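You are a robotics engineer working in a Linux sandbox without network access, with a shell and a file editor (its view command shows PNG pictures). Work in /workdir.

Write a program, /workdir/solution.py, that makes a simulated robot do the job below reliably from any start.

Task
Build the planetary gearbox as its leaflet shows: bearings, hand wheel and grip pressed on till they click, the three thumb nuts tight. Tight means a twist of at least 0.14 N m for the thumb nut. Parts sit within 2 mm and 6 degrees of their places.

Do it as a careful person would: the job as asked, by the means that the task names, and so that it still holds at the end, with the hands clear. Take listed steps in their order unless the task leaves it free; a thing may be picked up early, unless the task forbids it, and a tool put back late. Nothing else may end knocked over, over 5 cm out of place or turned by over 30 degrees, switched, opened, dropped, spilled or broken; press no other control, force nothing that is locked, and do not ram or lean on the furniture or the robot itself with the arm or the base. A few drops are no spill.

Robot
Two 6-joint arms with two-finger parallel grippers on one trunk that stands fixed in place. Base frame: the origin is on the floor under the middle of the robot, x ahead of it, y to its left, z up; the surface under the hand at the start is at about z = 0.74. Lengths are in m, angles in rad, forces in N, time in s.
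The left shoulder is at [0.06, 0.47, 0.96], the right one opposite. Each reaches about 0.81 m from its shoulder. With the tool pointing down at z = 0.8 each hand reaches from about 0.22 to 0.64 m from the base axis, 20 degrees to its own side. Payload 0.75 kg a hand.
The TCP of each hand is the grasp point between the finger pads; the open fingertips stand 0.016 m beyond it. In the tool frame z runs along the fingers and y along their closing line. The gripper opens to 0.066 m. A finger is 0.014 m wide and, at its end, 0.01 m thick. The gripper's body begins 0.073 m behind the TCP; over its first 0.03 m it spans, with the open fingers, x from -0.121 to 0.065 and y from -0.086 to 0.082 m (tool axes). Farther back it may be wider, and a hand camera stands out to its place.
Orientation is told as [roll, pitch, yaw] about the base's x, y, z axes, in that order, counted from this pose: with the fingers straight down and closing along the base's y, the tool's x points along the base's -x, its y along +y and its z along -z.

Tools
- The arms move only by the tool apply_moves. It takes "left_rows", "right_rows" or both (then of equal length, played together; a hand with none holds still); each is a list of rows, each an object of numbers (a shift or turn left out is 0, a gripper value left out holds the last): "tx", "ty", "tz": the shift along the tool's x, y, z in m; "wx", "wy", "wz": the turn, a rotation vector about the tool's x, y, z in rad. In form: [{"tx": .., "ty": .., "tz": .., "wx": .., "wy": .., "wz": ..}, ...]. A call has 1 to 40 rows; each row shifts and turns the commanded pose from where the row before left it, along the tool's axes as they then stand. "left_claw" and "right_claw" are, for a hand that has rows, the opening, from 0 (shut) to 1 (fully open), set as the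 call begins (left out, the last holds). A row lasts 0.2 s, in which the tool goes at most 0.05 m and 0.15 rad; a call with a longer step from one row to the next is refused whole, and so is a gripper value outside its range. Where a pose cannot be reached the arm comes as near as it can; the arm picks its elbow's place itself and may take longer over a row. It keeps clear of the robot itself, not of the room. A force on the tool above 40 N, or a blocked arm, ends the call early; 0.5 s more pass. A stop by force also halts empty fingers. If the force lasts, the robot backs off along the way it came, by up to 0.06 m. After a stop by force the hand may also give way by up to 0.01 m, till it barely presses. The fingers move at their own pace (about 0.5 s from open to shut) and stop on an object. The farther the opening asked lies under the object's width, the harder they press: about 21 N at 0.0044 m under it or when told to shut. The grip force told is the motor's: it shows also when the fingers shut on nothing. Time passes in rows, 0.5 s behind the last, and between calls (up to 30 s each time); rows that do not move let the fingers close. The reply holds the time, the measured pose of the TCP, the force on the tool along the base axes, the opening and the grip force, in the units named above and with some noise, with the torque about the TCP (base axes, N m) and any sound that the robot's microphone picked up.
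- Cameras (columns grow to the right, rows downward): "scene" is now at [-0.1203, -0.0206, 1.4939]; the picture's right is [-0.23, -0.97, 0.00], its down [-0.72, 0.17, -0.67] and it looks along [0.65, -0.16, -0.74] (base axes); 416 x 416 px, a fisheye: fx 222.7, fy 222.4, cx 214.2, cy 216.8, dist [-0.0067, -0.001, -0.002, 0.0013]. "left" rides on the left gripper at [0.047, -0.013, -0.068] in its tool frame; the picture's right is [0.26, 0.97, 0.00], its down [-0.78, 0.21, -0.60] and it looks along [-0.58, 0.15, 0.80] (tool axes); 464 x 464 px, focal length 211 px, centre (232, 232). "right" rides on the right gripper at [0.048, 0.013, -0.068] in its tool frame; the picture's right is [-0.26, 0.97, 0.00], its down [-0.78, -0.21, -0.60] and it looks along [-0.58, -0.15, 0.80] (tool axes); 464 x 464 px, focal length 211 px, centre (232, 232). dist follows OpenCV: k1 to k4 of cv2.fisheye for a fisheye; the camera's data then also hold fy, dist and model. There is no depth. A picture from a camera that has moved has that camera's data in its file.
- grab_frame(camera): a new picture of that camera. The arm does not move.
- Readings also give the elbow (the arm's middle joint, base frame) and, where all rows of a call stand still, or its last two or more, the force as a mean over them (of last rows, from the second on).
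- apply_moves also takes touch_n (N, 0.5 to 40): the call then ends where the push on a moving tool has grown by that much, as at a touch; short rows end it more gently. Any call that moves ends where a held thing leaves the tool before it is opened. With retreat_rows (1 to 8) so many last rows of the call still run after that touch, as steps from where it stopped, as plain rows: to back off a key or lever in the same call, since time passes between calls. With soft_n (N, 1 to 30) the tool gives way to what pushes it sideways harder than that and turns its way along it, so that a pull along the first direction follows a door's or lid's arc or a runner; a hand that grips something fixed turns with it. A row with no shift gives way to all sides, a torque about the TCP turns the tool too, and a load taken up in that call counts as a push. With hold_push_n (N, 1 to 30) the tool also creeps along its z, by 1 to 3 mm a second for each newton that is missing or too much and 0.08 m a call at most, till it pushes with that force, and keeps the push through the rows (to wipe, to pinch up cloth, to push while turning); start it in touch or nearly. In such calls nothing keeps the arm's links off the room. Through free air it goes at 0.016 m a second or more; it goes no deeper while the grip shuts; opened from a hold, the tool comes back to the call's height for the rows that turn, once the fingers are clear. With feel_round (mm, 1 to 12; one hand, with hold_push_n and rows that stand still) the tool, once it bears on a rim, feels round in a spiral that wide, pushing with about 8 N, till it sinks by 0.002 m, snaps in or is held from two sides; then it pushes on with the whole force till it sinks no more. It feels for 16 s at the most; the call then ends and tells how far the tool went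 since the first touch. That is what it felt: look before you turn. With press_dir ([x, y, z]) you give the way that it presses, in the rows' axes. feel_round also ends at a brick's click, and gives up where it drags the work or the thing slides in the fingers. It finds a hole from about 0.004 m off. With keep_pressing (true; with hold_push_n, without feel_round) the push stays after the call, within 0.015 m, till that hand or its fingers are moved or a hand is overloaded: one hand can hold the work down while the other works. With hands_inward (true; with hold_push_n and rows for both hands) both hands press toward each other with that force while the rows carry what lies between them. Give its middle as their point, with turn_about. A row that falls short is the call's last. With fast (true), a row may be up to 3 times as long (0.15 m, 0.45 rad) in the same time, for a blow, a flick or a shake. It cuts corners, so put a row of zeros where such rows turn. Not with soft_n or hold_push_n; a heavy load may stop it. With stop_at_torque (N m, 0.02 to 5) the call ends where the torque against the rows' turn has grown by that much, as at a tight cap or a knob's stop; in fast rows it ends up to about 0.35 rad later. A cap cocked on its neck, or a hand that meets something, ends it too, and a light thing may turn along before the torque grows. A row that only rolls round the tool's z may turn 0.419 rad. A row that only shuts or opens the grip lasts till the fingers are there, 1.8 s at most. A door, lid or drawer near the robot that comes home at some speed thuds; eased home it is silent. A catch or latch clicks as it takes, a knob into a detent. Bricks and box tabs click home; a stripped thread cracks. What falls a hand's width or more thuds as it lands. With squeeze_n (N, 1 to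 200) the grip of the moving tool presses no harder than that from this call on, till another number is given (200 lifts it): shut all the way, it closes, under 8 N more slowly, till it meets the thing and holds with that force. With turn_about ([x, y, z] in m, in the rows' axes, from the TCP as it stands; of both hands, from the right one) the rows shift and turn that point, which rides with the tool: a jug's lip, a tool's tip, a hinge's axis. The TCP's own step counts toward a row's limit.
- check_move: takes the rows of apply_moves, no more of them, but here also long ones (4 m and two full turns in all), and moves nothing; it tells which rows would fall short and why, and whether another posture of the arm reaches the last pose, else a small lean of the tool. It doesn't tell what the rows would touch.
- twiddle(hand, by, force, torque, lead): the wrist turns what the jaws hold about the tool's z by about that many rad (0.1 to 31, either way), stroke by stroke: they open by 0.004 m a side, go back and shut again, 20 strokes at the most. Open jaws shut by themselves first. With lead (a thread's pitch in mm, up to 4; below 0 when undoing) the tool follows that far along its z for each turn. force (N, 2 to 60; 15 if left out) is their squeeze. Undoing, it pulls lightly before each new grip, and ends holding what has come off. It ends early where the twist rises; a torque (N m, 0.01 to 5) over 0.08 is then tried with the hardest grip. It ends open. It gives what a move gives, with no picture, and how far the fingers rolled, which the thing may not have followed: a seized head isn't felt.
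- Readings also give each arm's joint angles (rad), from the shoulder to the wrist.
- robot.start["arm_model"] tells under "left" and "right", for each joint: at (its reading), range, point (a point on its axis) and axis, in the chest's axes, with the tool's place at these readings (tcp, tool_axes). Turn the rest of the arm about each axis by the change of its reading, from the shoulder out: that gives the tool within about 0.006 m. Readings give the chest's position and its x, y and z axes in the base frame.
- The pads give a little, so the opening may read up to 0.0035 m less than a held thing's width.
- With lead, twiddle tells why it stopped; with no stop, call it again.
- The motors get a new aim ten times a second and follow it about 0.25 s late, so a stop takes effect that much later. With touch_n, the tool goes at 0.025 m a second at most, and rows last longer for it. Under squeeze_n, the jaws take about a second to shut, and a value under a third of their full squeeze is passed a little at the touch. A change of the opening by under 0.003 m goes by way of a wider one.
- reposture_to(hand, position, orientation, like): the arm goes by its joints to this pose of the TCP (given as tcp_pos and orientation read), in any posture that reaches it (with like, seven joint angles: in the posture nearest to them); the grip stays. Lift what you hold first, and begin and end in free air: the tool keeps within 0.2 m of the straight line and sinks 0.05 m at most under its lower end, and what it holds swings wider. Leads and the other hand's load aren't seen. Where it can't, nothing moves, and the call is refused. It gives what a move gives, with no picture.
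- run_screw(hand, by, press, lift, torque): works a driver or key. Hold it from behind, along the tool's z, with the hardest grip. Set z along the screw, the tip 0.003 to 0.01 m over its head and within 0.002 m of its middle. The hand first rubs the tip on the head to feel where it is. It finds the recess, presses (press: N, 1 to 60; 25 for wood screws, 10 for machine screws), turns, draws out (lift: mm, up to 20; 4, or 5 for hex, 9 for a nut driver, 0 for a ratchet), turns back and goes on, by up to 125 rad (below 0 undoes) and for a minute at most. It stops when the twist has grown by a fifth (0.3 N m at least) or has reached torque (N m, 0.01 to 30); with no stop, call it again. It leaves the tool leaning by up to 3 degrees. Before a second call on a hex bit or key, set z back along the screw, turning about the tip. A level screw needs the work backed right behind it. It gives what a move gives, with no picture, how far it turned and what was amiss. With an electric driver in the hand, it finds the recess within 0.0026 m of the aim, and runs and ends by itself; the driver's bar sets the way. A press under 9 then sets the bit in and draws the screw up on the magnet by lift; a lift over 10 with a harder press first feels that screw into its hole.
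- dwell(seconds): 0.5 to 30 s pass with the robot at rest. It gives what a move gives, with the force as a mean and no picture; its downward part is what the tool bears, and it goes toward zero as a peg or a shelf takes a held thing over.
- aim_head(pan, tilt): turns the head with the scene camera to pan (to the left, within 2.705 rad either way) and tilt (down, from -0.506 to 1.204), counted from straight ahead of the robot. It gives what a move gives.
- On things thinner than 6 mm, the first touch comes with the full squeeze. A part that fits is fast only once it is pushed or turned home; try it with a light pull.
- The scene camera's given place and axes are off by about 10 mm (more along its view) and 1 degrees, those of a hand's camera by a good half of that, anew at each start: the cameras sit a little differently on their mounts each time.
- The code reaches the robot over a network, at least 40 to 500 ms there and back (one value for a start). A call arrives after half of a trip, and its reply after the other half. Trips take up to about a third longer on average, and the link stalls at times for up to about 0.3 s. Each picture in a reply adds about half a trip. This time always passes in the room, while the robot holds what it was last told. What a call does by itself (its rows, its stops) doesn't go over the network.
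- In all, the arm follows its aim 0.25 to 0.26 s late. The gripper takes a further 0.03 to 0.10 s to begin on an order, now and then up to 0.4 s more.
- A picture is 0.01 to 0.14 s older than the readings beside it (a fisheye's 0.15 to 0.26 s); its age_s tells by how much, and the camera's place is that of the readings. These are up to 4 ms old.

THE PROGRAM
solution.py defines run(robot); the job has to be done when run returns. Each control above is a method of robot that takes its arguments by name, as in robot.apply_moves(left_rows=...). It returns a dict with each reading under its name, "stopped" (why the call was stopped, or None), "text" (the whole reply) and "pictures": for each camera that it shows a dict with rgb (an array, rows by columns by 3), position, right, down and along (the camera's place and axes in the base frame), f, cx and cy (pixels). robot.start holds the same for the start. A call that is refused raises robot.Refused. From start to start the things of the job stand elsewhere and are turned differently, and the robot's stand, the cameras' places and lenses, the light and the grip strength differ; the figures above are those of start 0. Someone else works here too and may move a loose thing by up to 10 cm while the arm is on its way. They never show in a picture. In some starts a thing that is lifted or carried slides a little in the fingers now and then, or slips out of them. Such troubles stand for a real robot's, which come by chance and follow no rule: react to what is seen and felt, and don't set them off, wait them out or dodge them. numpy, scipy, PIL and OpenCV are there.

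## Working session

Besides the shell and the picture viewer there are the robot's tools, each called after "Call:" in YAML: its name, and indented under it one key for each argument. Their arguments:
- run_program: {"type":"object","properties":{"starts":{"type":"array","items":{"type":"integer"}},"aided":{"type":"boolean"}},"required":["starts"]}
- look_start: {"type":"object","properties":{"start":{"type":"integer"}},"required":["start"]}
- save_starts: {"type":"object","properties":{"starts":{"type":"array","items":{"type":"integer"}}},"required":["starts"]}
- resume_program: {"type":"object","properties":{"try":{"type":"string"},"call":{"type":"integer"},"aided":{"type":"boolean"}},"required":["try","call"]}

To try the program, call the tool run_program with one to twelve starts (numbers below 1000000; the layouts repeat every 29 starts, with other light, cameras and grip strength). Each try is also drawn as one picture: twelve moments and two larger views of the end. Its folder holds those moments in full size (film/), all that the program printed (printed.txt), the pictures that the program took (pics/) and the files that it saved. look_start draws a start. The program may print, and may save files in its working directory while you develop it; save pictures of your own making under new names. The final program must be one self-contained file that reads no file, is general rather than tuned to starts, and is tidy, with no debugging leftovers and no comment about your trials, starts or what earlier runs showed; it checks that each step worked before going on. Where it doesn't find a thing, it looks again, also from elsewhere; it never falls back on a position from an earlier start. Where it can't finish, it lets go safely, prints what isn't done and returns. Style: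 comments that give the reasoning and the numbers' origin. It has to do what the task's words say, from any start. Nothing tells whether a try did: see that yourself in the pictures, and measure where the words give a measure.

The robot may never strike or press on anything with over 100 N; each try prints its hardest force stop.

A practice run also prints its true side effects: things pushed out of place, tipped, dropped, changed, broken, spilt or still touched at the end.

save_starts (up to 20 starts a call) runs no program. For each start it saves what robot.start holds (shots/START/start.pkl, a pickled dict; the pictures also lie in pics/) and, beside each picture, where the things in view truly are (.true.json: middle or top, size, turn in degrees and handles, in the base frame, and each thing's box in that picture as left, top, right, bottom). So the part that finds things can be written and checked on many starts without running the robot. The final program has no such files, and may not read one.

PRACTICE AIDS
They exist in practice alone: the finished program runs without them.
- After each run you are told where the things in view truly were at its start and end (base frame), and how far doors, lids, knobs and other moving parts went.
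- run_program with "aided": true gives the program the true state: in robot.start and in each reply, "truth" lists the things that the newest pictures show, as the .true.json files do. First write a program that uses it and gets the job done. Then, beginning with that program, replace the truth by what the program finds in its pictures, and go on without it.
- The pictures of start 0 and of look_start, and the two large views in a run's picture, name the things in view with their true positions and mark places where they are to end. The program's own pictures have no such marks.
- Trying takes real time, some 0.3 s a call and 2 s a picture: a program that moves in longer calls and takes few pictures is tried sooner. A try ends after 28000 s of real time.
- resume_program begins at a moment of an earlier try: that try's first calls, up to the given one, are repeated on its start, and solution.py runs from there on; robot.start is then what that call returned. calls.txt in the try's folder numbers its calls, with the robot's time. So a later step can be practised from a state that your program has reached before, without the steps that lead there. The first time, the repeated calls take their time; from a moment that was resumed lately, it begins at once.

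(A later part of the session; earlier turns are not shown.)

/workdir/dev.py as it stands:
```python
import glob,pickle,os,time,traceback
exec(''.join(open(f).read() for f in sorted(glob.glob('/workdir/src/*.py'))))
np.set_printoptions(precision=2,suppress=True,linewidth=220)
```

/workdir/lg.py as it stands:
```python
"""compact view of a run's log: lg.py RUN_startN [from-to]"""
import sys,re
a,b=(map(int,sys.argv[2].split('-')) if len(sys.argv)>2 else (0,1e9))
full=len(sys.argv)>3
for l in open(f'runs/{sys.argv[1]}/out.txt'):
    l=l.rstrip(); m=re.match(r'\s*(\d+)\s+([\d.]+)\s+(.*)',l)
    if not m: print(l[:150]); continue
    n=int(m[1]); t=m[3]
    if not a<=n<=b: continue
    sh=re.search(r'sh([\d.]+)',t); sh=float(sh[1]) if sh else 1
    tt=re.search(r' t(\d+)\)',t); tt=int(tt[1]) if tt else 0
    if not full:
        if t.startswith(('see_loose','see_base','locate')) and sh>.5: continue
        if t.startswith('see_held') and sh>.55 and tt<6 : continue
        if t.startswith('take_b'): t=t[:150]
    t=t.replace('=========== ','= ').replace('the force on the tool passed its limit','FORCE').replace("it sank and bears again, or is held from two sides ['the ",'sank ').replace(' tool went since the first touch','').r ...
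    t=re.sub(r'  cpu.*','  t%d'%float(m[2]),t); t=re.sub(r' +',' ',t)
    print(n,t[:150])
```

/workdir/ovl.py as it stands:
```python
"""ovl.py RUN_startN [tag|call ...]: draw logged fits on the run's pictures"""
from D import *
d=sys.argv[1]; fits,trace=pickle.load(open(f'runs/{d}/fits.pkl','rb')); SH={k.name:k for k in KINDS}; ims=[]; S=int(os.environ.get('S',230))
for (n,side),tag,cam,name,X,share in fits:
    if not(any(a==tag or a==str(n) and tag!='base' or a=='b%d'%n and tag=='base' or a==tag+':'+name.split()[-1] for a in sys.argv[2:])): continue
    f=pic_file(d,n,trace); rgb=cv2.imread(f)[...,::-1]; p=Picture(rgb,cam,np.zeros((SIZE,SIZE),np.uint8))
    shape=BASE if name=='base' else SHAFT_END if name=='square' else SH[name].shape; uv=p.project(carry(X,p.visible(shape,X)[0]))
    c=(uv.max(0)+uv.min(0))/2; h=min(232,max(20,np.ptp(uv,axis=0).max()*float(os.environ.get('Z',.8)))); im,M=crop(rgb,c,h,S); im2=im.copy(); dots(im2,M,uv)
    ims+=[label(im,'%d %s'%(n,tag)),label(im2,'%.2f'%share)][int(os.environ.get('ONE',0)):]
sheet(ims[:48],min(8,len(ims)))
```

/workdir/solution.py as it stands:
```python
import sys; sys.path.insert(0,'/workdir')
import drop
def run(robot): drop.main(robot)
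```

```bash
cd /workdir && SEED=1 timeout 500 python3 mock3.py 17 4 | cut -c1-400
```

```text
17 t1139 cpu49 draw-20,35 gearR0.40(2s) gearR0.40 gearR0.05(3s)>0.36,-0.03 t0 gearL0.05 ringR0.40(2s) ringR0.30(2s) ringR(4s)>0.36,-0.02 t0 ringL0.05 acerL0.50>0.54,0.33 t0 acerR0.30(3s) acerR0.50(3s) rierR0.60>0.39,-0.10 t0 rierL0.30(4s) ringR0.40(3s) N0.00/1.29 N0.00/0.78  nutL0.50>0.55,0.34 t0 N0.00/1.16 acer/t90L0.60(5s)>0.55,0.36 t89 acer/t89L0.85(2s)>0.47,0.19 t9 gripL0.40
4 t1188 cpu45 draw-25,25 gearR0.50>0.36,-0.02 t0 gearL0.05 gear/t22R(4s) gear/t15R ringL0.50(3s) ringR0.50(3s)>0.35,-0.01 t0 ringR0.20 acerR0.50(5s)>0.38,-0.02 t0 acerL0.05 acerR0.50(5s)>0.38,-0.02 t0 acerL0.05 acerR0.20 rierL0.70>0.56,0.27 t0 ringR0.40(3s) N0.00/1.04 N0.00/1.45 N0.00/1.13 acer/t90L0.60(4s)>0.54,0.36 t90 acer/t90L0.85(2s)>0.47,0.19 t9 gripR0.50>0.38,-0.02 t0 gripL0.05
```

```bash
cd /workdir && cp /tmp/loader.py solution.py && cat solution.py && python3 -c "
import sys; sys.path.insert(0,'/workdir')
import harness; print('ok')" && cp -r src /tmp/src_028 && cat sm.py | head -30
```

```text
import sys; sys.path.insert(0,'/workdir')
from harness import *
def run(robot): main(robot)
ok
"""one line per start: sm.py RUN"""
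import sys,glob,re,collections
for f in sorted(glob.glob(f'runs/{sys.argv[1]}_start*/out.txt')):
    L=open(f).read().split('\n'); msgs=[]; last=''; n=0; cnt=collections.Counter()
    for l in L:
        m=re.match(r'\s*(\d+)\s+([\d.]+)\s+(.*)',l)
        if m:
            n=int(m[1]); t=m[3]
            if t.startswith('build'): last=t.split()[2][:4]
            for k,s in (('gate','passes > False'),('poise','poise > False'),('tamp','tamp >'),('down','down lean'),('setd','set_down'),('search','search'),('left','held thing left'),('thud','thud')):
                if s in t: cnt[k]+=1
        elif l.strip(): msgs.append('%d:%s'%(n,l.replace('the ','')[:70]))
    print(f.split('/')[1][9:],dict(cnt),'|',L[-2].split('end')[-1]); 
    for m in msgs[:int(sys.argv[2]) if len(sys.argv)>2 else 8]: print('     ',m)
    if len(msgs)>8: print('      ...',len(msgs),msgs[-1])
```

Call:
run_program:
  starts: [200,201,202,203,204,205,206,207,208,209,210,211]

```text
start 200: the program ran to its end; ended at 2325 s after 1614 calls; force stops 0; side effects: none; picture: runs/028_start200/film.png
truly, at the start (base frame, m): gearbox base middle [0.378, 0.072, 0.778], turned 7.0 degrees; sun gear middle [0.55, 0.155, 0.782], turned -24.0 degrees; planet gear middle [0.362, -0.083, 0.755], turned 43.0 degrees; planet gear middle [0.406, -0.35, 0.747], turned 31.0 degrees; planet gear middle [0.496, -0.286, 0.752], turned 146.0 degrees; ring gear middle [0.553, 0.376, 0.755], turned 129.0 degrees; three-armed carrier middle [0.556, -0.167, 0.753], turned 98.0 degrees; spacer middle [0.559, 0.013, 0.756], turned -112.0 degrees; spacer middle [0.615, 0.12, 0.756], turned -147.0 degrees; spacer middle [0.499, -0.039, 0.756], turned 54.0 degrees; spacer middle [0.298, -0.195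, 0.756], turned -90.0 degrees; ball bearing middle [0.424, -0.047, 0.758], turned -92.0 degrees; ball bearing middle [0.422, -0.103, 0.758], turned -92.0 degrees; ball bearing middle [0.42, -0.159, 0.758], turned -92.0 degrees; ball bearing middle [0.419, -0.215, 0.758], turned -92.0 degrees; thumb nut middle [0.327, 0.229, 0.755], turned 115.0 degrees
truly, at the end (base frame, m): gearbox base middle [0.378, 0.071, 0.778], turned 6.0 degrees; sun gear middle [0.378, 0.071, 0.794], turned -128.0 degrees; planet gear middle [0.348, 0.049, 0.767], turned 9.0 degrees; planet gear middle [0.374, 0.109, 0.767], turned -111.0 degrees; ring gear middle [0.378, 0.072, 0.767], turned 63.0 degrees; three-armed carrier middle [0.37, 0.066, 0.796], turned 126.0 degrees; thumb nut middle [0.374, 0.109, 0.809], turned -62.0 degrees; hand wheel middle [0.378, 0.071, 0.83], turned -31.0 degrees

start 201: the program ran to its end; ended at 2299 s after 1364 calls; force stops 2, the hardest at 40 N; side effects: none; picture: runs/028_start201/film.png
truly, at the start (base frame, m): gearbox base middle [0.395, 0.088, 0.778], turned -92.0 degrees; sun gear middle [0.424, 0.27, 0.782], turned 19.0 degrees; planet gear middle [0.32, -0.264, 0.754], turned 5.0 degrees; planet gear middle [0.521, 0.149, 0.755], turned -140.0 degrees; planet gear middle [0.512, -0.211, 0.755], turned 144.0 degrees; ring gear middle [0.539, 0.283, 0.755], turned -92.0 degrees; three-armed carrier middle [0.542, 0.035, 0.753], turned -125.0 degrees; spacer middle [0.576, 0.153, 0.756], turned 138.0 degrees; spacer middle [0.575, -0.224, 0.756], turned -102.0 degrees; spacer middle [0.419, -0.378, 0.748], turned -54.0 degrees; spacer middle [0.568, -0.087, 0.756], turned -147.0 degrees; ball bearing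 middle [0.415, -0.038, 0.758], turned -92.0 degrees; ball bearing middle [0.413, -0.094, 0.758], turned -92.0 degrees; ball bearing middle [0.411, -0.15, 0.758], turned -92.0 degrees; ball bearing middle [0.409, -0.206, 0.758], turned -92.0 degrees; thumb nut middle [0.304, 0.245, 0.755], turned 101.0 degrees
truly, at the end (base frame, m): gearbox base middle [0.4, 0.086, 0.778], turned -90.0 degrees; sun gear middle [0.4, 0.086, 0.794], turned 15.0 degrees; planet gear middle [0.437, 0.086, 0.767], turned 81.0 degrees; planet gear middle [0.381, 0.053, 0.767], turned 127.0 degrees; planet gear middle [0.381, 0.118, 0.767], turned -159.0 degrees; ring gear middle [0.4, 0.086, 0.767], turned -130.0 degrees; three-armed carrier middle [0.395, 0.094, 0.796], turned 30.0 degrees; spacer middle [0.381, 0.054, 0.783], turned -131.0 degrees; ball bearing middle [0.381, 0.053, 0.772], turned -84.0 degrees; ball bearing middle [0.381, 0.118, 0.772], turned 171.0 degrees; thumb nut middle [0.381, 0.118, 0.809], turned 177.0 degrees; thumb nut middle [0.381, 0.053, 0.809], turned -91.0 degrees; thumb nut middle [0.437, 0.086, 0.809], turned -172.0 degrees; hand wheel middle [0.4, 0.086, 0.83], turned -168.0 degrees; crank grip middle [0.382, 0.082, 0.842], turned -29.0 degrees

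start 202: the program ran to its end; ended at 2019 s after 1127 calls; force stops 0; side effects: none; picture: runs/028_start202/film.png
truly, at the start (base frame, m): gearbox base middle [0.346, -0.012, 0.778], turned 97.0 degrees; sun gear middle [0.265, 0.128, 0.778], turned -171.0 degrees; planet gear middle [0.415, -0.408, 0.747], turned -52.0 degrees; planet gear middle [0.526, -0.182, 0.755], turned 14.0 degrees; planet gear middle [0.333, -0.188, 0.755], turned -49.0 degrees; ring gear middle [0.554, 0.226, 0.755], turned -6.0 degrees; three-armed carrier middle [0.55, 0.042, 0.753], turned -129.0 degrees; spacer middle [0.615, -0.098, 0.747], turned 85.0 degrees; spacer middle [0.46, 0.051, 0.756], turned 105.0 degrees; spacer middle [0.502, -0.384, 0.748], turned 72.0 degrees; spacer middle [0.302, -0.29, 0.756], turned 125.0 degrees; ball bearing middle [0.41, -0.12, 0.758], turned -90.0 degrees; ball bearing middle [0.41, -0.176, 0.758], turned -90.0 degrees; ball bearing middle [0.41, -0.232, 0.758], turned -90.0 degrees; ball bearing middle [0.41, -0.288, 0.758], turned -90.0 degrees; thumb nut middle [0.407, 0.347, 0.755], turned 122.0 degrees
truly, at the end (base frame, m): gearbox base middle [0.346, -0.013, 0.778], turned 94.0 degrees; sun gear middle [0.346, -0.013, 0.794], turned -90.0 degrees; planet gear middle [0.309, -0.016, 0.767], turned -23.0 degrees; planet gear middle [0.363, 0.02, 0.767], turned 50.0 degrees; ring gear middle [0.346, -0.013, 0.767], turned -65.0 degrees; three-armed carrier middle [0.351, -0.021, 0.796], turned -146.0 degrees; spacer middle [0.363, 0.02, 0.783], turned -133.0 degrees; spacer middle [0.309, -0.016, 0.783], turned 130.0 degrees; ball bearing middle [0.363, 0.02, 0.772], turned 13.0 degrees; ball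 bearing middle [0.308, -0.016, 0.772], turned -58.0 degrees; thumb nut middle [0.309, -0.016, 0.809], turned -114.0 degrees; thumb nut middle [0.362, 0.02, 0.808], turned -16.0 degrees; thumb nut middle [0.367, -0.045, 0.809], turned 47.0 degrees; hand wheel middle [0.346, -0.013, 0.83], turned -173.0 degrees; crank grip middle [0.328, -0.015, 0.842], turned -166.0 degrees

start 203: the program ran to its end; ended at 1950 s after 1121 calls; force stops 0; side effects: none; picture: runs/028_start203/film.png
truly, at the start (base frame, m): gearbox base middle [0.337, 0.11, 0.778], turned -1.0 degrees; sun gear middle [0.359, 0.411, 0.782], turned -165.0 degrees; planet gear middle [0.498, -0.356, 0.747], turned -103.0 degrees; planet gear middle [0.317, -0.112, 0.755], turned 61.0 degrees; planet gear middle [0.32, -0.041, 0.755], turned 6.0 degrees; ring gear middle [0.488, 0.398, 0.755], turned 21.0 degrees; three-armed carrier middle [0.536, 0.052, 0.753], turned 113.0 degrees; spacer middle [0.395, 0.252, 0.756], turned 24.0 degrees; spacer middle [0.494, -0.198, 0.756], turned 85.0 degrees; spacer middle [0.532, -0.127, 0.756], turned -100.0 degrees; spacer middle [0.439, -0.023, 0.756], turned 71.0 degrees; ball bearing middle [0.405, -0.034, 0.758], turned -89.0 degrees; ball bearing middle [0.405, -0.09, 0.758], turned -89.0 degrees; ball bearing middle [0.406, -0.146, 0.758], turned -89.0 degrees; ball bearing middle [0.407, -0.202, 0.758], turned -89.0 degrees; thumb nut middle [0.442, 0.256, 0.755], turned 124.0 degrees
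truly, at the end (base frame, m): gearbox base middle [0.334, 0.111, 0.778], turned -5.0 degrees; sun gear middle [0.334, 0.111, 0.794], turned 149.0 degrees; planet gear middle [0.3, 0.095, 0.767], turned -74.0 degrees; planet gear middle [0.337, 0.148, 0.767], turned 71.0 degrees; ring gear middle [0.334, 0.112, 0.767], turned -84.0 degrees; three-armed carrier middle [0.326, 0.107, 0.796], turned 115.0 degrees; ball bearing middle [0.3, 0.095, 0.772], turned -79.0 degrees; ball bearing middle [0.337, 0.148, 0.772], turned -109.0 degrees; thumb nut middle [0.3, 0.095, 0.808], turned -123.0 degrees; thumb nut middle [0.337, 0.148, 0.809], turned -19.0 degrees; thumb nut middle [0.365, 0.09, 0.809], turned -11.0 degrees; hand wheel middle [0.334, 0.111, 0.83], turned -124.0 degrees; crank grip middle [0.324, 0.096, 0.842], turned -107.0 degrees; gearbox kit board middle [0.434, 0.091, 0.749], turned -89.0 degrees

start 204: the program ran to its end; ended at 1502 s after 1028 calls; force stops 0; side effects: none; picture: runs/028_start204/film.png
truly, at the start (base frame, m): gearbox base middle [0.348, 0.022, 0.778], turned 83.0 degrees; sun gear middle [0.312, 0.276, 0.782], turned -4.0 degrees; planet gear middle [0.284, -0.167, 0.755], turned -148.0 degrees; planet gear middle [0.448, -0.361, 0.751], turned -63.0 degrees; planet gear middle [0.373, -0.351, 0.753], turned 96.0 degrees; ring gear middle [0.532, 0.245, 0.755], turned -157.0 degrees; three-armed carrier middle [0.514, -0.093, 0.753], turned 78.0 degrees; spacer middle [0.349, -0.252, 0.756], turned 152.0 degrees; spacer middle [0.555, 0.068, 0.756], turned -107.0 degrees; spacer middle [0.339, -0.188, 0.756], turned -73.0 degrees; ball bearing middle [0.41, -0.12, 0.758], turned -90.0 degrees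; ball bearing middle [0.41, -0.176, 0.758], turned -90.0 degrees; ball bearing middle [0.41, -0.232, 0.758], turned -90.0 degrees; ball bearing middle [0.41, -0.288, 0.758], turned -90.0 degrees; thumb nut middle [0.548, 0.008, 0.755], turned 84.0 degrees; thumb nut middle [0.283, 0.35, 0.755], turned -92.0 degrees
truly, at the end (base frame, m): gearbox base middle [0.348, 0.024, 0.778], turned 83.0 degrees; planet gear middle [0.371, 0.054, 0.767], turned 102.0 degrees; ring gear middle [0.348, 0.024, 0.767], turned -128.0 degrees; three-armed carrier middle [0.352, 0.016, 0.796], turned -157.0 degrees; spacer middle [0.371, 0.054, 0.783], turned -51.0 degrees; ball bearing middle [0.371, 0.054, 0.772], turned -50.0 degrees; thumb nut middle [0.371, 0.054, 0.809], turned -88.0 degrees; thumb nut middle [0.311, 0.029, 0.809], turned 7.0 degrees; hand wheel middle [0.348, 0.024, 0.83], turned -138.0 degrees; crank grip middle [0.335, 0.012, 0.842], turned -153.0 degrees

start 205: the program ran to its end; ended at 2329 s after 1385 calls; force stops 16, the hardest at 40 N; side effects: none; picture: runs/028_start205/film.png
truly, at the start (base frame, m): gearbox base middle [0.402, 0.216, 0.778], turned -91.0 degrees; sun gear middle [0.281, 0.272, 0.778], turned -81.0 degrees; planet gear middle [0.561, 0.28, 0.755], turned 13.0 degrees; planet gear middle [0.376, -0.051, 0.755], turned 92.0 degrees; planet gear middle [0.479, -0.162, 0.747], turned 165.0 degrees; ring gear middle [0.544, 0.413, 0.755], turned -91.0 degrees; three-armed carrier middle [0.578, -0.085, 0.753], turned -60.0 degrees; spacer middle [0.354, 0.317, 0.756], turned -168.0 degrees; spacer middle [0.261, 0.008, 0.748], turned -133.0 degrees; spacer middle [0.528, 0.139, 0.756],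 turned 151.0 degrees; spacer middle [0.322, 0.082, 0.756], turned 110.0 degrees; ball bearing middle [0.424, 0.091, 0.758], turned -91.0 degrees; ball bearing middle [0.423, 0.035, 0.758], turned -91.0 degrees; ball bearing middle [0.421, -0.021, 0.758], turned -91.0 degrees; ball bearing middle [0.42, -0.077, 0.758], turned -91.0 degrees; thumb nut middle [0.546, 0.52, 0.755], turned -7.0 degrees
truly, at the end (base frame, m): gearbox base middle [0.401, 0.217, 0.778], turned -94.0 degrees; sun gear middle [0.401, 0.216, 0.794], turned -119.0 degrees; planet gear middle [0.38, 0.186, 0.767], turned 60.0 degrees; planet gear middle [0.384, 0.25, 0.767], turned -155.0 degrees; ring gear middle [0.401, 0.217, 0.767], turned -139.0 degrees; three-armed carrier middle [0.41, 0.216, 0.796], turned -94.0 degrees; spacer middle [0.38, 0.186, 0.783], turned 111.0 degrees; ball bearing middle [0.38, 0.185, 0.772], turned -104.0 degrees; ball bearing middle [0.384, 0.25, 0.772], turned -95.0 degrees; thumb nut middle [0.38, 0.185, 0.809], turned -21.0 degrees; thumb nut middle [0.384, 0.25, 0.809], turned 27.0 degrees; thumb nut middle [0.438, 0.214, 0.809], turned -166.0 degrees; hand wheel middle [0.401, 0.217, 0.83], turned 145.0 degrees; crank grip middle [0.386, 0.227, 0.842], turned 90.0 degrees; gearbox kit board middle [0.458, 0.215, 0.749], turned -91.0 degrees

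start 206: the program ran to its end; ended at 3744 s after 2192 calls; force stops 1, the hardest at 40 N; side effects: none; picture: runs/028_start206/film.png
truly, at the start (base frame, m): gearbox base middle [0.385, 0.005, 0.778], turned -90.0 degrees; sun gear middle [0.264, 0.121, 0.778], turned 146.0 degrees; planet gear middle [0.555, -0.35, 0.754], turned -109.0 degrees; planet gear middle [0.279, -0.357, 0.752], turned -171.0 degrees; planet gear middle [0.498, -0.221, 0.755], turned 77.0 degrees; ring gear middle [0.552, 0.245, 0.755], turned -101.0 degrees; three-armed carrier middle [0.553, 0.049, 0.753], turned -103.0 degrees; spacer middle [0.556, -0.221, 0.756], turned -93.0 degrees; spacer middle [0.553, -0.29, 0.756], turned -75.0 degrees; spacer middle [0.478, -0.156, 0.756], turned -96.0 degrees; spacer middle [0.263, -0.292, 0.747], turned 93.0 degrees; ball bearing middle [0.41, -0.12, 0.758], turned -90.0 degrees; ball bearing middle [0.41, -0.176, 0.758], turned -90.0 degrees; ball bearing middle [0.41, -0.232, 0.758], turned -90.0 degrees; ball bearing middle [0.41, -0.288, 0.758], turned -90.0 degrees; thumb nut middle [0.373, 0.333, 0.755], turned -158.0 degrees
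truly, at the end (base frame, m): gearbox base middle [0.367, 0.037, 0.778], turned -92.0 degrees; sun gear middle [0.367, 0.036, 0.794], turned -101.0 degrees; planet gear middle [0.346, 0.005, 0.767], turned 45.0 degrees; planet gear middle [0.35, 0.07, 0.767], turned 22.0 degrees; planet gear middle [0.404, 0.035, 0.767], turned 95.0 degrees; ring gear middle [0.367, 0.037, 0.767], turned -167.0 degrees; three-armed carrier middle [0.363, 0.045, 0.796], turned 28.0 degrees; spacer middle [0.347, 0.005, 0.783], turned -97.0 degrees; ball bearing middle [0.349, 0.07, 0.772], turned -38.0 degrees; ball bearing middle [0.346, 0.005, 0.772], turned -67.0 degrees; thumb nut middle [0.404, 0.035, 0.808], turned -50.0 degrees; thumb nut middle [0.347, 0.005, 0.808], turned 127.0 degrees; thumb nut middle [0.349, 0.07, 0.808], turned -55.0 degrees; hand wheel middle [0.367, 0.037, 0.83], turned 85.0 degrees; crank grip middle [0.368, 0.054, 0.842], turned -144.0 degrees

start 207: the program ran to its end; ended at 2024 s after 1338 calls; force stops 0; side effects: none; picture: runs/028_start207/film.png
truly, at the start (base frame, m): gearbox base middle [0.435, 0.055, 0.778], turned -90.0 degrees; sun gear middle [0.44, 0.205, 0.782], turned -70.0 degrees; planet gear middle [0.638, -0.227, 0.755], turned 124.0 degrees; planet gear middle [0.408, -0.307, 0.752], turned 167.0 degrees; planet gear middle [0.326, -0.252, 0.754], turned 161.0 degrees; ring gear middle [0.57, 0.306, 0.755], turned 10.0 degrees; three-armed carrier middle [0.632, 0.073, 0.753], turned 94.0 degrees; spacer middle [0.314, 0.038, 0.747], turned 86.0 degrees; spacer middle [0.526, -0.087, 0.756], turned 40.0 degrees; spacer middle [0.419, -0.392, 0.748], turned 1.0 degrees; spacer middle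 [0.497, -0.281, 0.756], turned -32.0 degrees; ball bearing middle [0.46, -0.07, 0.758], turned -90.0 degrees; ball bearing middle [0.46, -0.126, 0.758], turned -90.0 degrees; ball bearing middle [0.46, -0.182, 0.758], turned -90.0 degrees; ball bearing middle [0.46, -0.238, 0.758], turned -90.0 degrees; thumb nut middle [0.425, 0.375, 0.755], turned 12.0 degrees
truly, at the end (base frame, m): gearbox base middle [0.412, 0.083, 0.778], turned -81.0 degrees; sun gear middle [0.412, 0.083, 0.794], turned -22.0 degrees; planet gear middle [0.388, 0.112, 0.767], turned 161.0 degrees; planet gear middle [0.398, 0.048, 0.767], turned -104.0 degrees; planet gear middle [0.449, 0.089, 0.767], turned -7.0 degrees; ring gear middle [0.412, 0.083, 0.767], turned -33.0 degrees; three-armed carrier middle [0.421, 0.084, 0.796], turned -81.0 degrees; spacer middle [0.398, 0.048, 0.783], turned -9.0 degrees; ball bearing middle [0.388, 0.112, 0.772], turned -110.0 degrees; ball bearing middle [0.398, 0.048, 0.772], turned -129.0 degrees; thumb nut middle [0.388, 0.112, 0.809], turned 63.0 degrees; thumb nut middle [0.449, 0.089, 0.808], turned 93.0 degrees; thumb nut middle [0.398, 0.048, 0.808], turned 15.0 degrees; hand wheel middle [0.412, 0.083, 0.83], turned -116.0 degrees; crank grip middle [0.404, 0.067, 0.842], turned -43.0 degrees

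start 208: the program ran to its end; ended at 1984 s after 1212 calls; force stops 0; side effects: none; picture: runs/028_start208/film.png
truly, at the start (base frame, m): gearbox base middle [0.338, 0.007, 0.778], turned 86.0 degrees; sun gear middle [0.299, 0.331, 0.782], turned -160.0 degrees; planet gear middle [0.495, 0.067, 0.755], turned 84.0 degrees; planet gear middle [0.341, -0.351, 0.753], turned 12.0 degrees; planet gear middle [0.566, -0.188, 0.755], turned 68.0 degrees; ring gear middle [0.52, 0.269, 0.755], turned -173.0 degrees; three-armed carrier middle [0.312, 0.178, 0.753], turned 179.0 degrees; spacer middle [0.537, -0.357, 0.747], turned 177.0 degrees; spacer middle [0.262, -0.241, 0.748], turned -57.0 degrees; spacer middle [0.3, -0.23, 0.756], turned -12.0 degrees; ball bearing middle [0.41, -0.12, 0.758], turned -90.0 degrees; ball bearing middle [0.41, -0.176, 0.758], turned -90.0 degrees; ball bearing middle [0.41, -0.232, 0.758], turned -90.0 degrees; ball bearing middle [0.41, -0.288, 0.758], turned -90.0 degrees; thumb nut middle [0.395, 0.137, 0.755], turned -14.0 degrees; thumb nut middle [0.389, 0.346, 0.755], turned 80.0 degrees
truly, at the end (base frame, m): gearbox base middle [0.336, 0.013, 0.778], turned 87.0 degrees; sun gear middle [0.335, 0.013, 0.794], turned 165.0 degrees; planet gear middle [0.298, 0.015, 0.767], turned 116.0 degrees; planet gear middle [0.356, 0.044, 0.767], turned 116.0 degrees; ring gear middle [0.336, 0.013, 0.767], turned -176.0 degrees; three-armed carrier middle [0.34, 0.005, 0.796], turned -153.0 degrees; spacer middle [0.356, 0.044, 0.783], turned 41.0 degrees; ball bearing middle [0.356, 0.044, 0.772], turned -92.0 degrees; ball bearing middle [0.298, 0.015, 0.772], turned -124.0 degrees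; thumb nut middle [0.353, -0.021, 0.808], turned 60.0 degrees; thumb nut middle [0.356, 0.044, 0.808], turned 81.0 degrees; thumb nut middle [0.298, 0.015, 0.809], turned 54.0 degrees; hand wheel middle [0.336, 0.013, 0.83], turned 159.0 degrees; crank grip middle [0.319, 0.019, 0.842], turned -159.0 degrees

start 209: the program ran to its end; ended at 1740 s after 1193 calls; force stops 0; side effects: none; picture: runs/028_start209/film.png
truly, at the start (base frame, m): gearbox base middle [0.34, 0.083, 0.778], turned -74.0 degrees; sun gear middle [0.555, -0.145, 0.782], turned -48.0 degrees; planet gear middle [0.271, -0.195, 0.752], turned -37.0 degrees; planet gear middle [0.27, -0.054, 0.752], turned 89.0 degrees; planet gear middle [0.346, -0.352, 0.753], turned 165.0 degrees; ring gear middle [0.537, 0.221, 0.755], turned -99.0 degrees; three-armed carrier middle [0.539, 0.005, 0.753], turned -90.0 degrees; spacer middle [0.57, 0.086, 0.756], turned 97.0 degrees; spacer middle [0.617, -0.167, 0.748], turned -6.0 degrees; spacer middle [0.62, -0.05, 0.748], turned -165.0 degrees; spacer middle [0.444, -0.363, 0.748], turned 19.0 degrees; ball bearing middle [0.41, -0.12, 0.758], turned -90.0 degrees; ball bearing middle [0.41, -0.176, 0.758], turned -90.0 degrees; ball bearing middle [0.41, -0.232, 0.758], turned -90.0 degrees; ball bearing middle [0.41, -0.288, 0.758], turned -90.0 degrees; thumb nut middle [0.519, 0.095, 0.755], turned -108.0 degrees
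truly, at the end (base frame, m): gearbox base middle [0.34, 0.084, 0.778], turned -74.0 degrees; sun gear middle [0.34, 0.083, 0.794], turned 156.0 degrees; planet gear middle [0.331, 0.047, 0.767], turned -54.0 degrees; planet gear middle [0.376, 0.094, 0.767], turned 90.0 degrees; planet gear middle [0.313, 0.11, 0.767], turned 17.0 degrees; ring gear middle [0.34, 0.084, 0.767], turned -84.0 degrees; three-armed carrier middle [0.349, 0.086, 0.796], turned -74.0 degrees; spacer middle [0.376, 0.094, 0.783], turned 166.0 degrees; ball bearing middle [0.376, 0.094, 0.772], turned -60.0 degrees; ball bearing middle [0.313, 0.11, 0.772], turned -18.0 degrees; ball bearing middle [0.331, 0.047, 0.772], turned 16.0 degrees; thumb nut middle [0.331, 0.047, 0.808], turned -67.0 degrees; thumb nut middle [0.376, 0.094, 0.808], turned 24.0 degrees; thumb nut middle [0.313, 0.11, 0.809], turned 4.0 degrees; hand wheel middle [0.34, 0.083, 0.83], turned 73.0 degrees; crank grip middle [0.345, 0.101, 0.842], turned 18.0 degrees

start 210: the program ran to its end; ended at 1713 s after 1234 calls; force stops 0; side effects: none; picture: runs/028_start210/film.png
truly, at the start (base frame, m): gearbox base middle [0.385, 0.105, 0.778], turned -90.0 degrees; sun gear middle [0.411, 0.297, 0.782], turned 47.0 degrees; planet gear middle [0.585, -0.17, 0.755], turned 134.0 degrees; planet gear middle [0.376, -0.257, 0.752], turned -1.0 degrees; planet gear middle [0.475, -0.299, 0.747], turned 83.0 degrees; ring gear middle [0.541, 0.297, 0.755], turned -69.0 degrees; three-armed carrier middle [0.53, 0.03, 0.753], turned 13.0 degrees; spacer middle [0.611, 0.076, 0.748], turned -77.0 degrees; spacer middle [0.555, -0.049, 0.756], turned 155.0 degrees; spacer middle [0.353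, -0.098, 0.756], turned 155.0 degrees; spacer middle [0.314, -0.242, 0.756], turned -89.0 degrees; ball bearing middle [0.41, -0.02, 0.758], turned -90.0 degrees; ball bearing middle [0.41, -0.076, 0.758], turned -90.0 degrees; ball bearing middle [0.41, -0.132, 0.758], turned -90.0 degrees; ball bearing middle [0.41, -0.188, 0.758], turned -90.0 degrees; thumb nut middle [0.31, -0.046, 0.755], turned 171.0 degrees
truly, at the end (base frame, m): gearbox base middle [0.385, 0.105, 0.778], turned -90.0 degrees; sun gear middle [0.386, 0.105, 0.794], turned 29.0 degrees; planet gear middle [0.423, 0.105, 0.767], turned -173.0 degrees; planet gear middle [0.367, 0.137, 0.767], turned -149.0 degrees; ring gear middle [0.386, 0.105, 0.767], turned -141.0 degrees; three-armed carrier middle [0.337, 0.042, 0.792], turned -176.0 degrees; spacer middle [0.314, -0.242, 0.756], turned -89.0 degrees; thumb nut middle [0.31, -0.046, 0.755], turned 171.0 degrees; thumb nut middle [0.295, 0.302, 0.755], turned 57.0 degrees; hand wheel middle [0.303, 0.46, 0.758], turned 19.0 degrees; gearbox kit board middle [0.44, 0.105, 0.749], turned -90.0 degrees

start 211: the program ran to its end; ended at 1749 s after 1093 calls; force stops 1, the hardest at 40 N; side effects: none; picture: runs/028_start211/film.png
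truly, at the start (base frame, m): gearbox base middle [0.394, -0.003, 0.778], turned -90.0 degrees; sun gear middle [0.335, 0.123, 0.782], turned -4.0 degrees; planet gear middle [0.45, -0.366, 0.752], turned -5.0 degrees; planet gear middle [0.33, -0.365, 0.752], turned 30.0 degrees; planet gear middle [0.553, -0.309, 0.755], turned -11.0 degrees; ring gear middle [0.547, 0.204, 0.755], turned -78.0 degrees; three-armed carrier middle [0.568, -0.056, 0.753], turned -171.0 degrees; spacer middle [0.265, -0.225, 0.748], turned 12.0 degrees; spacer middle [0.404, -0.345, 0.756], turned -28.0 degrees; spacer middle [0.308, -0.308, 0.756], turned 111.0 degrees; spacer middle [0.263, -0.28, 0.748], turned 108.0 degrees; ball bearing middle [0.42, -0.128, 0.758], turned -90.0 degrees; ball bearing middle [0.42, -0.184, 0.758], turned -90.0 degrees; ball bearing middle [0.421, -0.24, 0.758], turned -90.0 degrees; ball bearing middle [0.421, -0.296, 0.758], turned -90.0 degrees; thumb nut middle [0.27, 0.205, 0.747], turned -95.0 degrees
truly, at the end (base frame, m): gearbox base middle [0.396, 0.0, 0.778], turned -87.0 degrees; sun gear middle [0.397, 0.0, 0.794], turned 86.0 degrees; planet gear middle [0.379, -0.033, 0.767], turned 159.0 degrees; planet gear middle [0.434, 0.002, 0.767], turned -176.0 degrees; planet gear middle [0.376, 0.032, 0.767], turned 87.0 degrees; ring gear middle [0.397, 0.0, 0.767], turned -94.0 degrees; three-armed carrier middle [0.392, -0.008, 0.796], turned 153.0 degrees; spacer middle [0.38, -0.033, 0.783], turned 154.0 degrees; ball bearing middle [0.434, 0.002, 0.772], turned -62.0 degrees; ball bearing middle [0.376, 0.031, 0.772], turned -36.0 degrees; ball bearing middle [0.379, -0.034, 0.772], turned -51.0 degrees; thumb nut middle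 [0.434, 0.002, 0.809], turned 144.0 degrees; thumb nut middle [0.376, 0.031, 0.809], turned -159.0 degrees; thumb nut middle [0.379, -0.034, 0.809], turned 172.0 degrees; hand wheel middle [0.397, 0.0, 0.83], turned 177.0 degrees; crank grip middle [0.379, 0.001, 0.842], turned 115.0 degrees
```

```bash
cd /workdir && python3 sm.py 028 7
```

```text
200 {'setd': 7, 'tamp': 4, 'gate': 3, 'left': 1, 'search': 3} |  cpu 201 wall 2565
      389:ball bearing no longer shows as it was held
      592:spacer is no longer where it was
      641:spacer is no longer where it was
      658:spacer is no longer where it was
      685:spacer is no longer where it was
      694:spacer is no longer where it was
      1228:spacer is no longer where it was
201 {'gate': 7, 'setd': 5, 'tamp': 5, 'search': 1} |  cpu 131 wall 2587
      109:planet gear is no longer where it was
      151:planet gear has turned in fingers
      387:ball bearing has turned in fingers
202 {'tamp': 5, 'gate': 2, 'setd': 1} |  cpu 89 wall 2178
      143:planet gear is no longer where it was
203 {'tamp': 4, 'setd': 2, 'gate': 8} |  cpu 102 wall 2079
204 {'tamp': 4, 'gate': 3, 'setd': 1} |  cpu 87 wall 1773
205 {'setd': 3, 'search': 4, 'tamp': 4, 'gate': 4} |  cpu 184 wall 2387
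      138:planet gear is no longer where it was
      786:right arm was stopped: stopped in row 11 (right hand): force on tool p
      796:right arm was stopped: stopped in row 8 (right hand): force on tool pa
      806:right arm was stopped: stopped in row 8 (right hand): force on tool pa
      816:right arm was stopped: stopped in row 11 (right hand): force on tool p
      826:right arm was stopped: stopped in row 8 (right hand): force on tool pa
206 {'gate': 5, 'tamp': 5, 'search': 12, 'setd': 2} |  cpu 255 wall 3666
      1133:spacer is no longer where it was
      1296:spacer is no longer where it was
      1463:spacer is no longer where it was
      1642:spacer is no longer where it was
      1762:spacer is no longer where it was
      1960:spacer is no longer where it was
207 {'setd': 8, 'tamp': 4, 'gate': 12} |  cpu 144 wall 2207
      1290:grip would not go on
208 {'tamp': 6, 'search': 1, 'setd': 1} |  cpu 102 wall 2116
      109:planet gear is no longer where it was
      1004:spacer is no longer where it was
209 {'search': 1, 'setd': 2, 'tamp': 4, 'gate': 2} |  cpu 126 wall 1953
      515:spacer is no longer where it was
210 {'setd': 6, 'tamp': 4, 'gate': 7, 'search': 4} |  cpu 190 wall 1741
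      753:base does not show where it was
      783:base does not show where it was
      1031:ball bearing is no longer where it was
      1231:Stopped: no ball bearing was found. Not fitted: ball bearing, thumb nu
211 {'tamp': 5, 'gate': 3, 'search': 1} |  cpu 98 wall 1885
```

```bash
cd /workdir && python3 lg.py 028_start210 640-840 | cut -c1-170 | head -70
```

```text
643 plan right lean0.40 z19.9
660 line_up [-0.3 -0.3 45.3] lean0.38 q2 1.04
661 passes False gate34 [ 0.5 0.9 33. ] F+6.9
667 line_up [-0.4 -0.5 42. ] lean0.40 q2 1.06
669 passes True gate34 [-0.7 -0.8 29.1] F-1.7
676 sight [0.3 0.3 0.4] t2.8 y0 sh0.69
676 build = carrier t922
683 plan left lean0.30 z20.3
704 line_up [-0.7 -0.9 45.2] lean0.31 q2 1.19
706 passes True gate37 [-1.3 -0.2 29.3] F-1.0
707 passes False gate18 [-1. -1.1 19. ] F+7.2
719 line_up [-0.8 0.4 45.2] lean0.31 q2 1.19
721 passes True gate37 [-1.6 0.6 30.9] F-0.1
722 passes False gate18 [-1.5 -0.3 19.6] F+7.4
727 line_up [-0. 1. 47.5] lean0.31 q2 1.19
729 passes True gate37 [-0. 2.4 30. ] F-2.5
731 ! row 3 (left hand): sank left: [-0.0009, 0.0, -0.0097]']
732 passes False gate18 [ 0.2 1. 14.8] F-5.9
739 line_up [ 0. 0.9 42.1] lean0.12 q2 1.43
741 passes True gate37 [ 0.5 1.3 32. ] F-0.8
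743 ! row 3 (left hand): sank left: [-0.0026, 0.0007, -0.0106]']
744 passes False gate18 [-4.5 2. 16. ] F-3.5
the base does not show where it was
753 recover
755 set_down
766 plan left lean0.00 z19.9
the base does not show where it was
783 recover
785 set_down
796 plan left lean0.00 z19.3
811 see_base [-0.1 1.7 0.3] 0.0 sh0.45
816 see_base [ 0.5 -0.1 -0.8] 0.0 sh0.46
816 line_up [-0.1 1. 45. ] lean0.05 q2 1.23
818 see_base [ 0.1 -0.1 0. ] -0.0 sh0.42
818 passes True gate37 [-0. 0.9 31.5] F+0.8
820 passes True gate18 [-2. 2.8 12.5] F+0.0
827 sight [-0.1 0.2 40.9] t3.1 y30 sh0.30
831 sight [-1. -0.4 1.8] t0.3 y1 sh0.46
835 sight [-0.3 -0.2 -1.3] t2.3 y1 sh0.35
835 build = ball bearing t1176
the ball bearing is no longer where it was
Stopped: no ball bearing was found. Not fitted: ball bearing, thumb nut, thumb nut, thumb nut, spacer, hand wheel, grip
```

```bash
cd /workdir && cat lg.py ov2.py; python3 lg.py 028_start205 770-1010 | cut -c1-190 | head -60
```

```text
"""compact view of a run's log: lg.py RUN_startN [from-to]"""
import sys,re
a,b=(map(int,sys.argv[2].split('-')) if len(sys.argv)>2 else (0,1e9))
full=len(sys.argv)>3
for l in open(f'runs/{sys.argv[1]}/out.txt'):
    l=l.rstrip(); m=re.match(r'\s*(\d+)\s+([\d.]+)\s+(.*)',l)
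    if not m: print(l[:150]); continue
    n=int(m[1]); t=m[3]
    if not a<=n<=b: continue
    sh=re.search(r'sh([\d.]+)',t); sh=float(sh[1]) if sh else 1
    tt=re.search(r' t(\d+)\)',t); tt=int(tt[1]) if tt else 0
    if not full:
        if t.startswith(('see_loose','see_base','locate')) and sh>.5: continue
        if t.startswith('see_held') and sh>.55 and tt<6 : continue
        if t.startswith('take_b'): t=t[:150]
    t=t.replace('=========== ','= ').replace('the force on the tool passed its limit','FORCE').replace("it sank and bears again, or is held from two sides ['the ",'sank ').replace(' tool went since the first touch','').replace(' > ',' ')
    t=re.sub(r'  cpu.*','  t%d'%float(m[2]),t); t=re.sub(r' +',' ',t)
    print(n,t[:150])
"""ov2.py RUN_startN:call[:halfwidth] ... : crop about the call's last non-base fit, raw and overlaid"""
from D import *
ims=[]; S=int(os.environ.get('S',260)); SH={k.name:k for k in KINDS}
for a in sys.argv[1:]:
    d,n,*h=a.split(':'); n=int(n); d=os.environ.get('R','022')+'_start'+d if '_' not in d else d
    p,b,C,F,T=replay(d,n); F=[f for f in F if f[1]!='base']; _,tag,cam,name,X,share=F[-1]
    uv=p.project(carry(X,p.visible(SH[name].shape,X)[0])); im,M=crop(p.rgb,(uv.max(0)+uv.min(0))/2,float(h[0]) if h else float(os.environ.get('H',50)),S); raw=im.copy(); dots(im,M,uv)
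    ims+=[label(raw,a)]*int(os.environ.get('RAW',1))+[label(im,'%s %s %.2f'%(a,tag,share))]*int(os.environ.get('OVL',1))
sheet(ims,min(int(os.environ.get('C',6)),len(ims)))
the planet gear is no longer where it was
776 sight [ 0.1 -0.8 -0.1] t1.4 y-1 sh0.65
776 build = carrier t1243
783 plan right lean0.50 z20.0 cpu3.5
784 ! row 11 (right hand): FORCE at 40 N (the readings are from []
785 ! row 9 (right hand): FORCE at 40 N (the readings are from []
786 ! row 11 (right hand): FORCE at 40 N (the readings are from []
the right arm was stopped: stopped in row 11 (right hand): the force on the tool passed its limit at 40 N (the readings are from after the stop); the 
786 recover
793 plan right lean0.50 z19.3 cpu3.0
794 ! row 11 (right hand): FORCE at 40 N (the readings are from []
795 ! row 6 (right hand): FORCE at 40 N (the readings are from []
796 ! row 8 (right hand): FORCE at 40 N (the readings are from []
the right arm was stopped: stopped in row 8 (right hand): the force on the tool passed its limit at 40 N (the readings are from after the stop); the c
796 recover
803 plan right lean0.60 z20.5 cpu5.5
804 ! row 11 (right hand): FORCE at 40 N (the readings are from []
805 ! row 7 (right hand): FORCE at 40 N (the readings are from []
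806 ! row 8 (right hand): FORCE at 40 N (the readings are from []
the right arm was stopped: stopped in row 8 (right hand): the force on the tool passed its limit at 40 N (the readings are from after the stop); the c
806 recover
813 plan right lean0.50 z20.2 cpu5.9
814 ! row 9 (right hand): FORCE at 40 N (the readings are from []
815 ! row 4 (right hand): FORCE at 40 N (the readings are from []
816 ! row 11 (right hand): FORCE at 40 N (the readings are from []
the right arm was stopped: stopped in row 11 (right hand): the force on the tool passed its limit at 40 N (the readings are from after the stop); the 
816 recover
823 plan right lean0.50 z19.4 cpu6.6
824 ! row 10 (right hand): FORCE at 40 N (the readings are from []
825 ! row 12 (right hand): FORCE at 40 N (the readings are from []
826 ! row 8 (right hand): FORCE at 40 N (the readings are from []
the right arm was stopped: stopped in row 8 (right hand): the force on the tool passed its limit at 40 N (the readings are from after the stop); the c
826 recover
832 ! row 3 (right hand): FORCE at 40 N (the readings are from []
834 plan right lean0.80 z19.3 cpu8.7
845 see_held [19.2 -3.5 -1.8] t22.8 f41.2 sh0.37 w14.7
845 set_down
849 see_held [18.8 -3.8 -0.1] t6.7 f41.5 sh0.33
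859 plan left lean0.40 z22.2
882 line_up [ 0.2 0.6 46.1] lean0.40 q2 2.15
884 passes True gate37 [-0.4 -0.5 30.1] F-0.3
886 passes True gate18 [-0.2 0.3 11.4] F+0.2
893 sight [0.3 0. 0.9] t0.3 y-1 sh0.70
893 build = ball bearing t1487
897 plan left lean0.00 z23.9
916 line_up [-0.3 0.5 43.1] lean0.01 q2 1.72
918 passes True gate33 [-0. 0.5 26.4] F-0.6
925 sight [0.1 0.1 1.3] t0.5 y-1 sh0.98
933 ! ['heard: snap']
936 tamp 10 N felt -0.8
940 sight [-0.1 -0.4 -0.3] t0.3 y-1 sh1.00
940 build = thumb nut t1558
944 plan left lean0.00 z20.1
962 line_up [-0.1 0.4 15.7] lean0.00 q2 1.61
970 sight [ 0.4 -0.1 7.5] t0.5 y-1 sh0.94
979 poise True [-1.7 0.5 -1.4] bias [ 0.8 -0.2 2.7]
985 poise True [-1.4 1.6 -0.7] bias [ 1.5 -1. 3. ]
991 poise True [-1.2 0.6 -0.1] bias [ 2.1 -1.3 3.1]
997 poise True [-0.1 -0.1 0.4] bias [ 2.2 -1.3 2.9]
1003 poise True [ 0. -0.6 0.8] bias [ 2.2 -1. 2.5]
```

```bash
cd /workdir && python3 lg.py 028_start210 700-840 full | cut -c1-120 | grep -v "^.*plan\|see_loose" | head -70; R=028 H=110 S=330 C=4 RAW=0 python3 ov2.py 210:704 210:719 210:732 210:744 210:752 210:816 210:820 210:831
```

```text
700 see_held [19.7 -0.2 24.2] t0.5 f92.7 sh0.66
700 see_base [-0.5 1.2 -1.7] 9.7 sh0.62
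702 see_held [19.6 -0.3 24.1] t1.1 f87.3 sh0.67
702 see_base [-0.1 -0.6 -0.3] 8.7 sh0.64
704 see_held [19.6 -0.3 24.1] t1.2 f88.0 sh0.67
704 line_up [-0.7 -0.9 45.2] lean0.31 q2 1.19
706 see_held [19.7 -0.4 24.1] t1.1 f72.6 sh0.65
706 passes True gate37 [-1.3 -0.2 29.3] F-1.0
707 passes False gate18 [-1. -1.1 19. ] F+7.2
710 see_held [19.6 -0.4 24.1] t1.4 f99.8 sh0.66
715 see_held [19.6 -0.4 24.1] t1.0 f87.7 sh0.66
719 see_held [19.6 -0.4 24.1] t1.2 f87.9 sh0.66
719 line_up [-0.8 0.4 45.2] lean0.31 q2 1.19
721 see_held [19.6 -0.4 24.1] t1.2 f73.8 sh0.63
721 passes True gate37 [-1.6 0.6 30.9] F-0.1
722 passes False gate18 [-1.5 -0.3 19.6] F+7.4
725 see_held [19.7 -0.4 24. ] t1.2 f99.0 sh0.66
727 see_held [19.7 -0.4 24. ] t1.1 f89.5 sh0.67
727 line_up [-0. 1. 47.5] lean0.31 q2 1.19
729 see_held [19.7 -0.4 23.8] t1.2 f72.7 sh0.67
729 passes True gate37 [-0. 2.4 30. ] F-2.5
731 ! row 3 (left hand): sank left: [-0.0009, 0.0, -0.0097]']
732 see_held [21.9 0.1 18.6] t13.9 f57.9 sh0.59
732 passes False gate18 [ 0.2 1. 14.8] F-5.9
735 see_held [21.9 0.2 18.6] t14.2 f100.4 sh0.67
739 see_held [21.9 0.2 18.6] t0.2 f85.6 sh0.67
739 see_base [-0.4 -0.5 1.8] -0.1 sh0.55
739 line_up [ 0. 0.9 42.1] lean0.12 q2 1.43
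741 see_held [21.9 0.1 18.6] t0.2 f75.2 sh0.71
741 passes True gate37 [ 0.5 1.3 32. ] F-0.8
743 ! row 3 (left hand): sank left: [-0.0026, 0.0007, -0.0106]']
744 see_held [22.8 0.2 10. ] t18.9 f60.2 sh0.66
744 see_base [2. 0.1 1. ] 3.0 sh0.51
744 passes False gate18 [-4.5 2. 16. ] F-3.5
747 see_held [22.7 0.2 10. ] t18.9 f102.9 sh0.69
750 see_held [22.7 0.2 10. ] t0.7 f85.5 sh0.72
750 see_base [-55. -49.4 1.6] 1.7 sh0.57
753 see_held [22.7 0.2 10. ] t0.8 f88.6 sh0.70
the base does not show where it was
753 recover
755 set_down
759 see_held [22.7 0.1 10.1] t4.9 f28.9 sh0.60
766 locate [407.3 279.2 750.4] t1 sh0.72 sc0.96
779 see_held [22.2 -0.1 21.4] t9.7 f33.6 sh0.75 w14.7
783 see_held [22.3 -0.1 21.4] t0.2 f109.6 sh0.70
the base does not show where it was
783 recover
785 set_down
789 see_held [22.2 -0.1 21.4] t1.0 f27.3 sh0.73
796 locate [421.4 382.2 749.8] t1 sh0.68 sc0.96
807 see_held [23.9 -0.3 17. ] t0.6 f37.5 sh0.71 w15.0
811 see_held [23.5 -0.2 18.6] t2.0 f108.4 sh0.69
811 see_base [-0.1 1.7 0.3] 0.0 sh0.45
816 see_held [23.5 -0.2 18.6] t0.1 f87.9 sh0.68
816 see_base [ 0.5 -0.1 -0.8] 0.0 sh0.46
816 line_up [-0.1 1. 45. ] lean0.05 q2 1.23
818 see_held [23.4 -0.2 18.6] t0.2 f74.3 sh0.68
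818 see_base [ 0.1 -0.1 0. ] -0.0 sh0.42
818 passes True gate37 [-0. 0.9 31.5] F+0.8
820 see_held [23.4 -0.2 18.5] t0.5 f55.5 sh0.67
820 see_base [ 1. -2.3 0.1] 3.7 sh0.54
820 passes True gate18 [-2. 2.8 12.5] F+0.0
827 see_base [-0.6 64.7 0.4] 1.3 sh0.56
827 sight [-0.1 0.2 40.9] t3.1 y30 sh0.30
831 see_base [ 51.2 -14.8 0.2] -28.1 sh0.65
831 sight [-1. -0.4 1.8] t0.3 y1 sh0.46
835 sight [-0.3 -0.2 -1.3] t2.3 y1 sh0.35
835 build = ball bearing t1176
the ball bearing is no longer where it was
Stopped: no ball bearing was found. Not fitted: ball bearing, thumb nut, thumb nut, thumb nut, spacer, hand wheel, gripTraceback (most recent call last):
  File "/workdir/ov2.py", line 6, in <module>
    p,b,C,F,T=replay(d,n); F=[f for f in F if f[1]!='base']; _,tag,cam,name,X,share=F[-1]
              ~~~~~~^^^^^
  File "/workdir/D.py", line 28, in replay
    (fits,trace),ctx=cache[d]; C=ctx[n]; SH={k.name:k for k in KINDS}; b=Bench(); b.base=C['base']; b.lay_out(C['mat'])
                                 ~~~^^^
KeyError: 752
```

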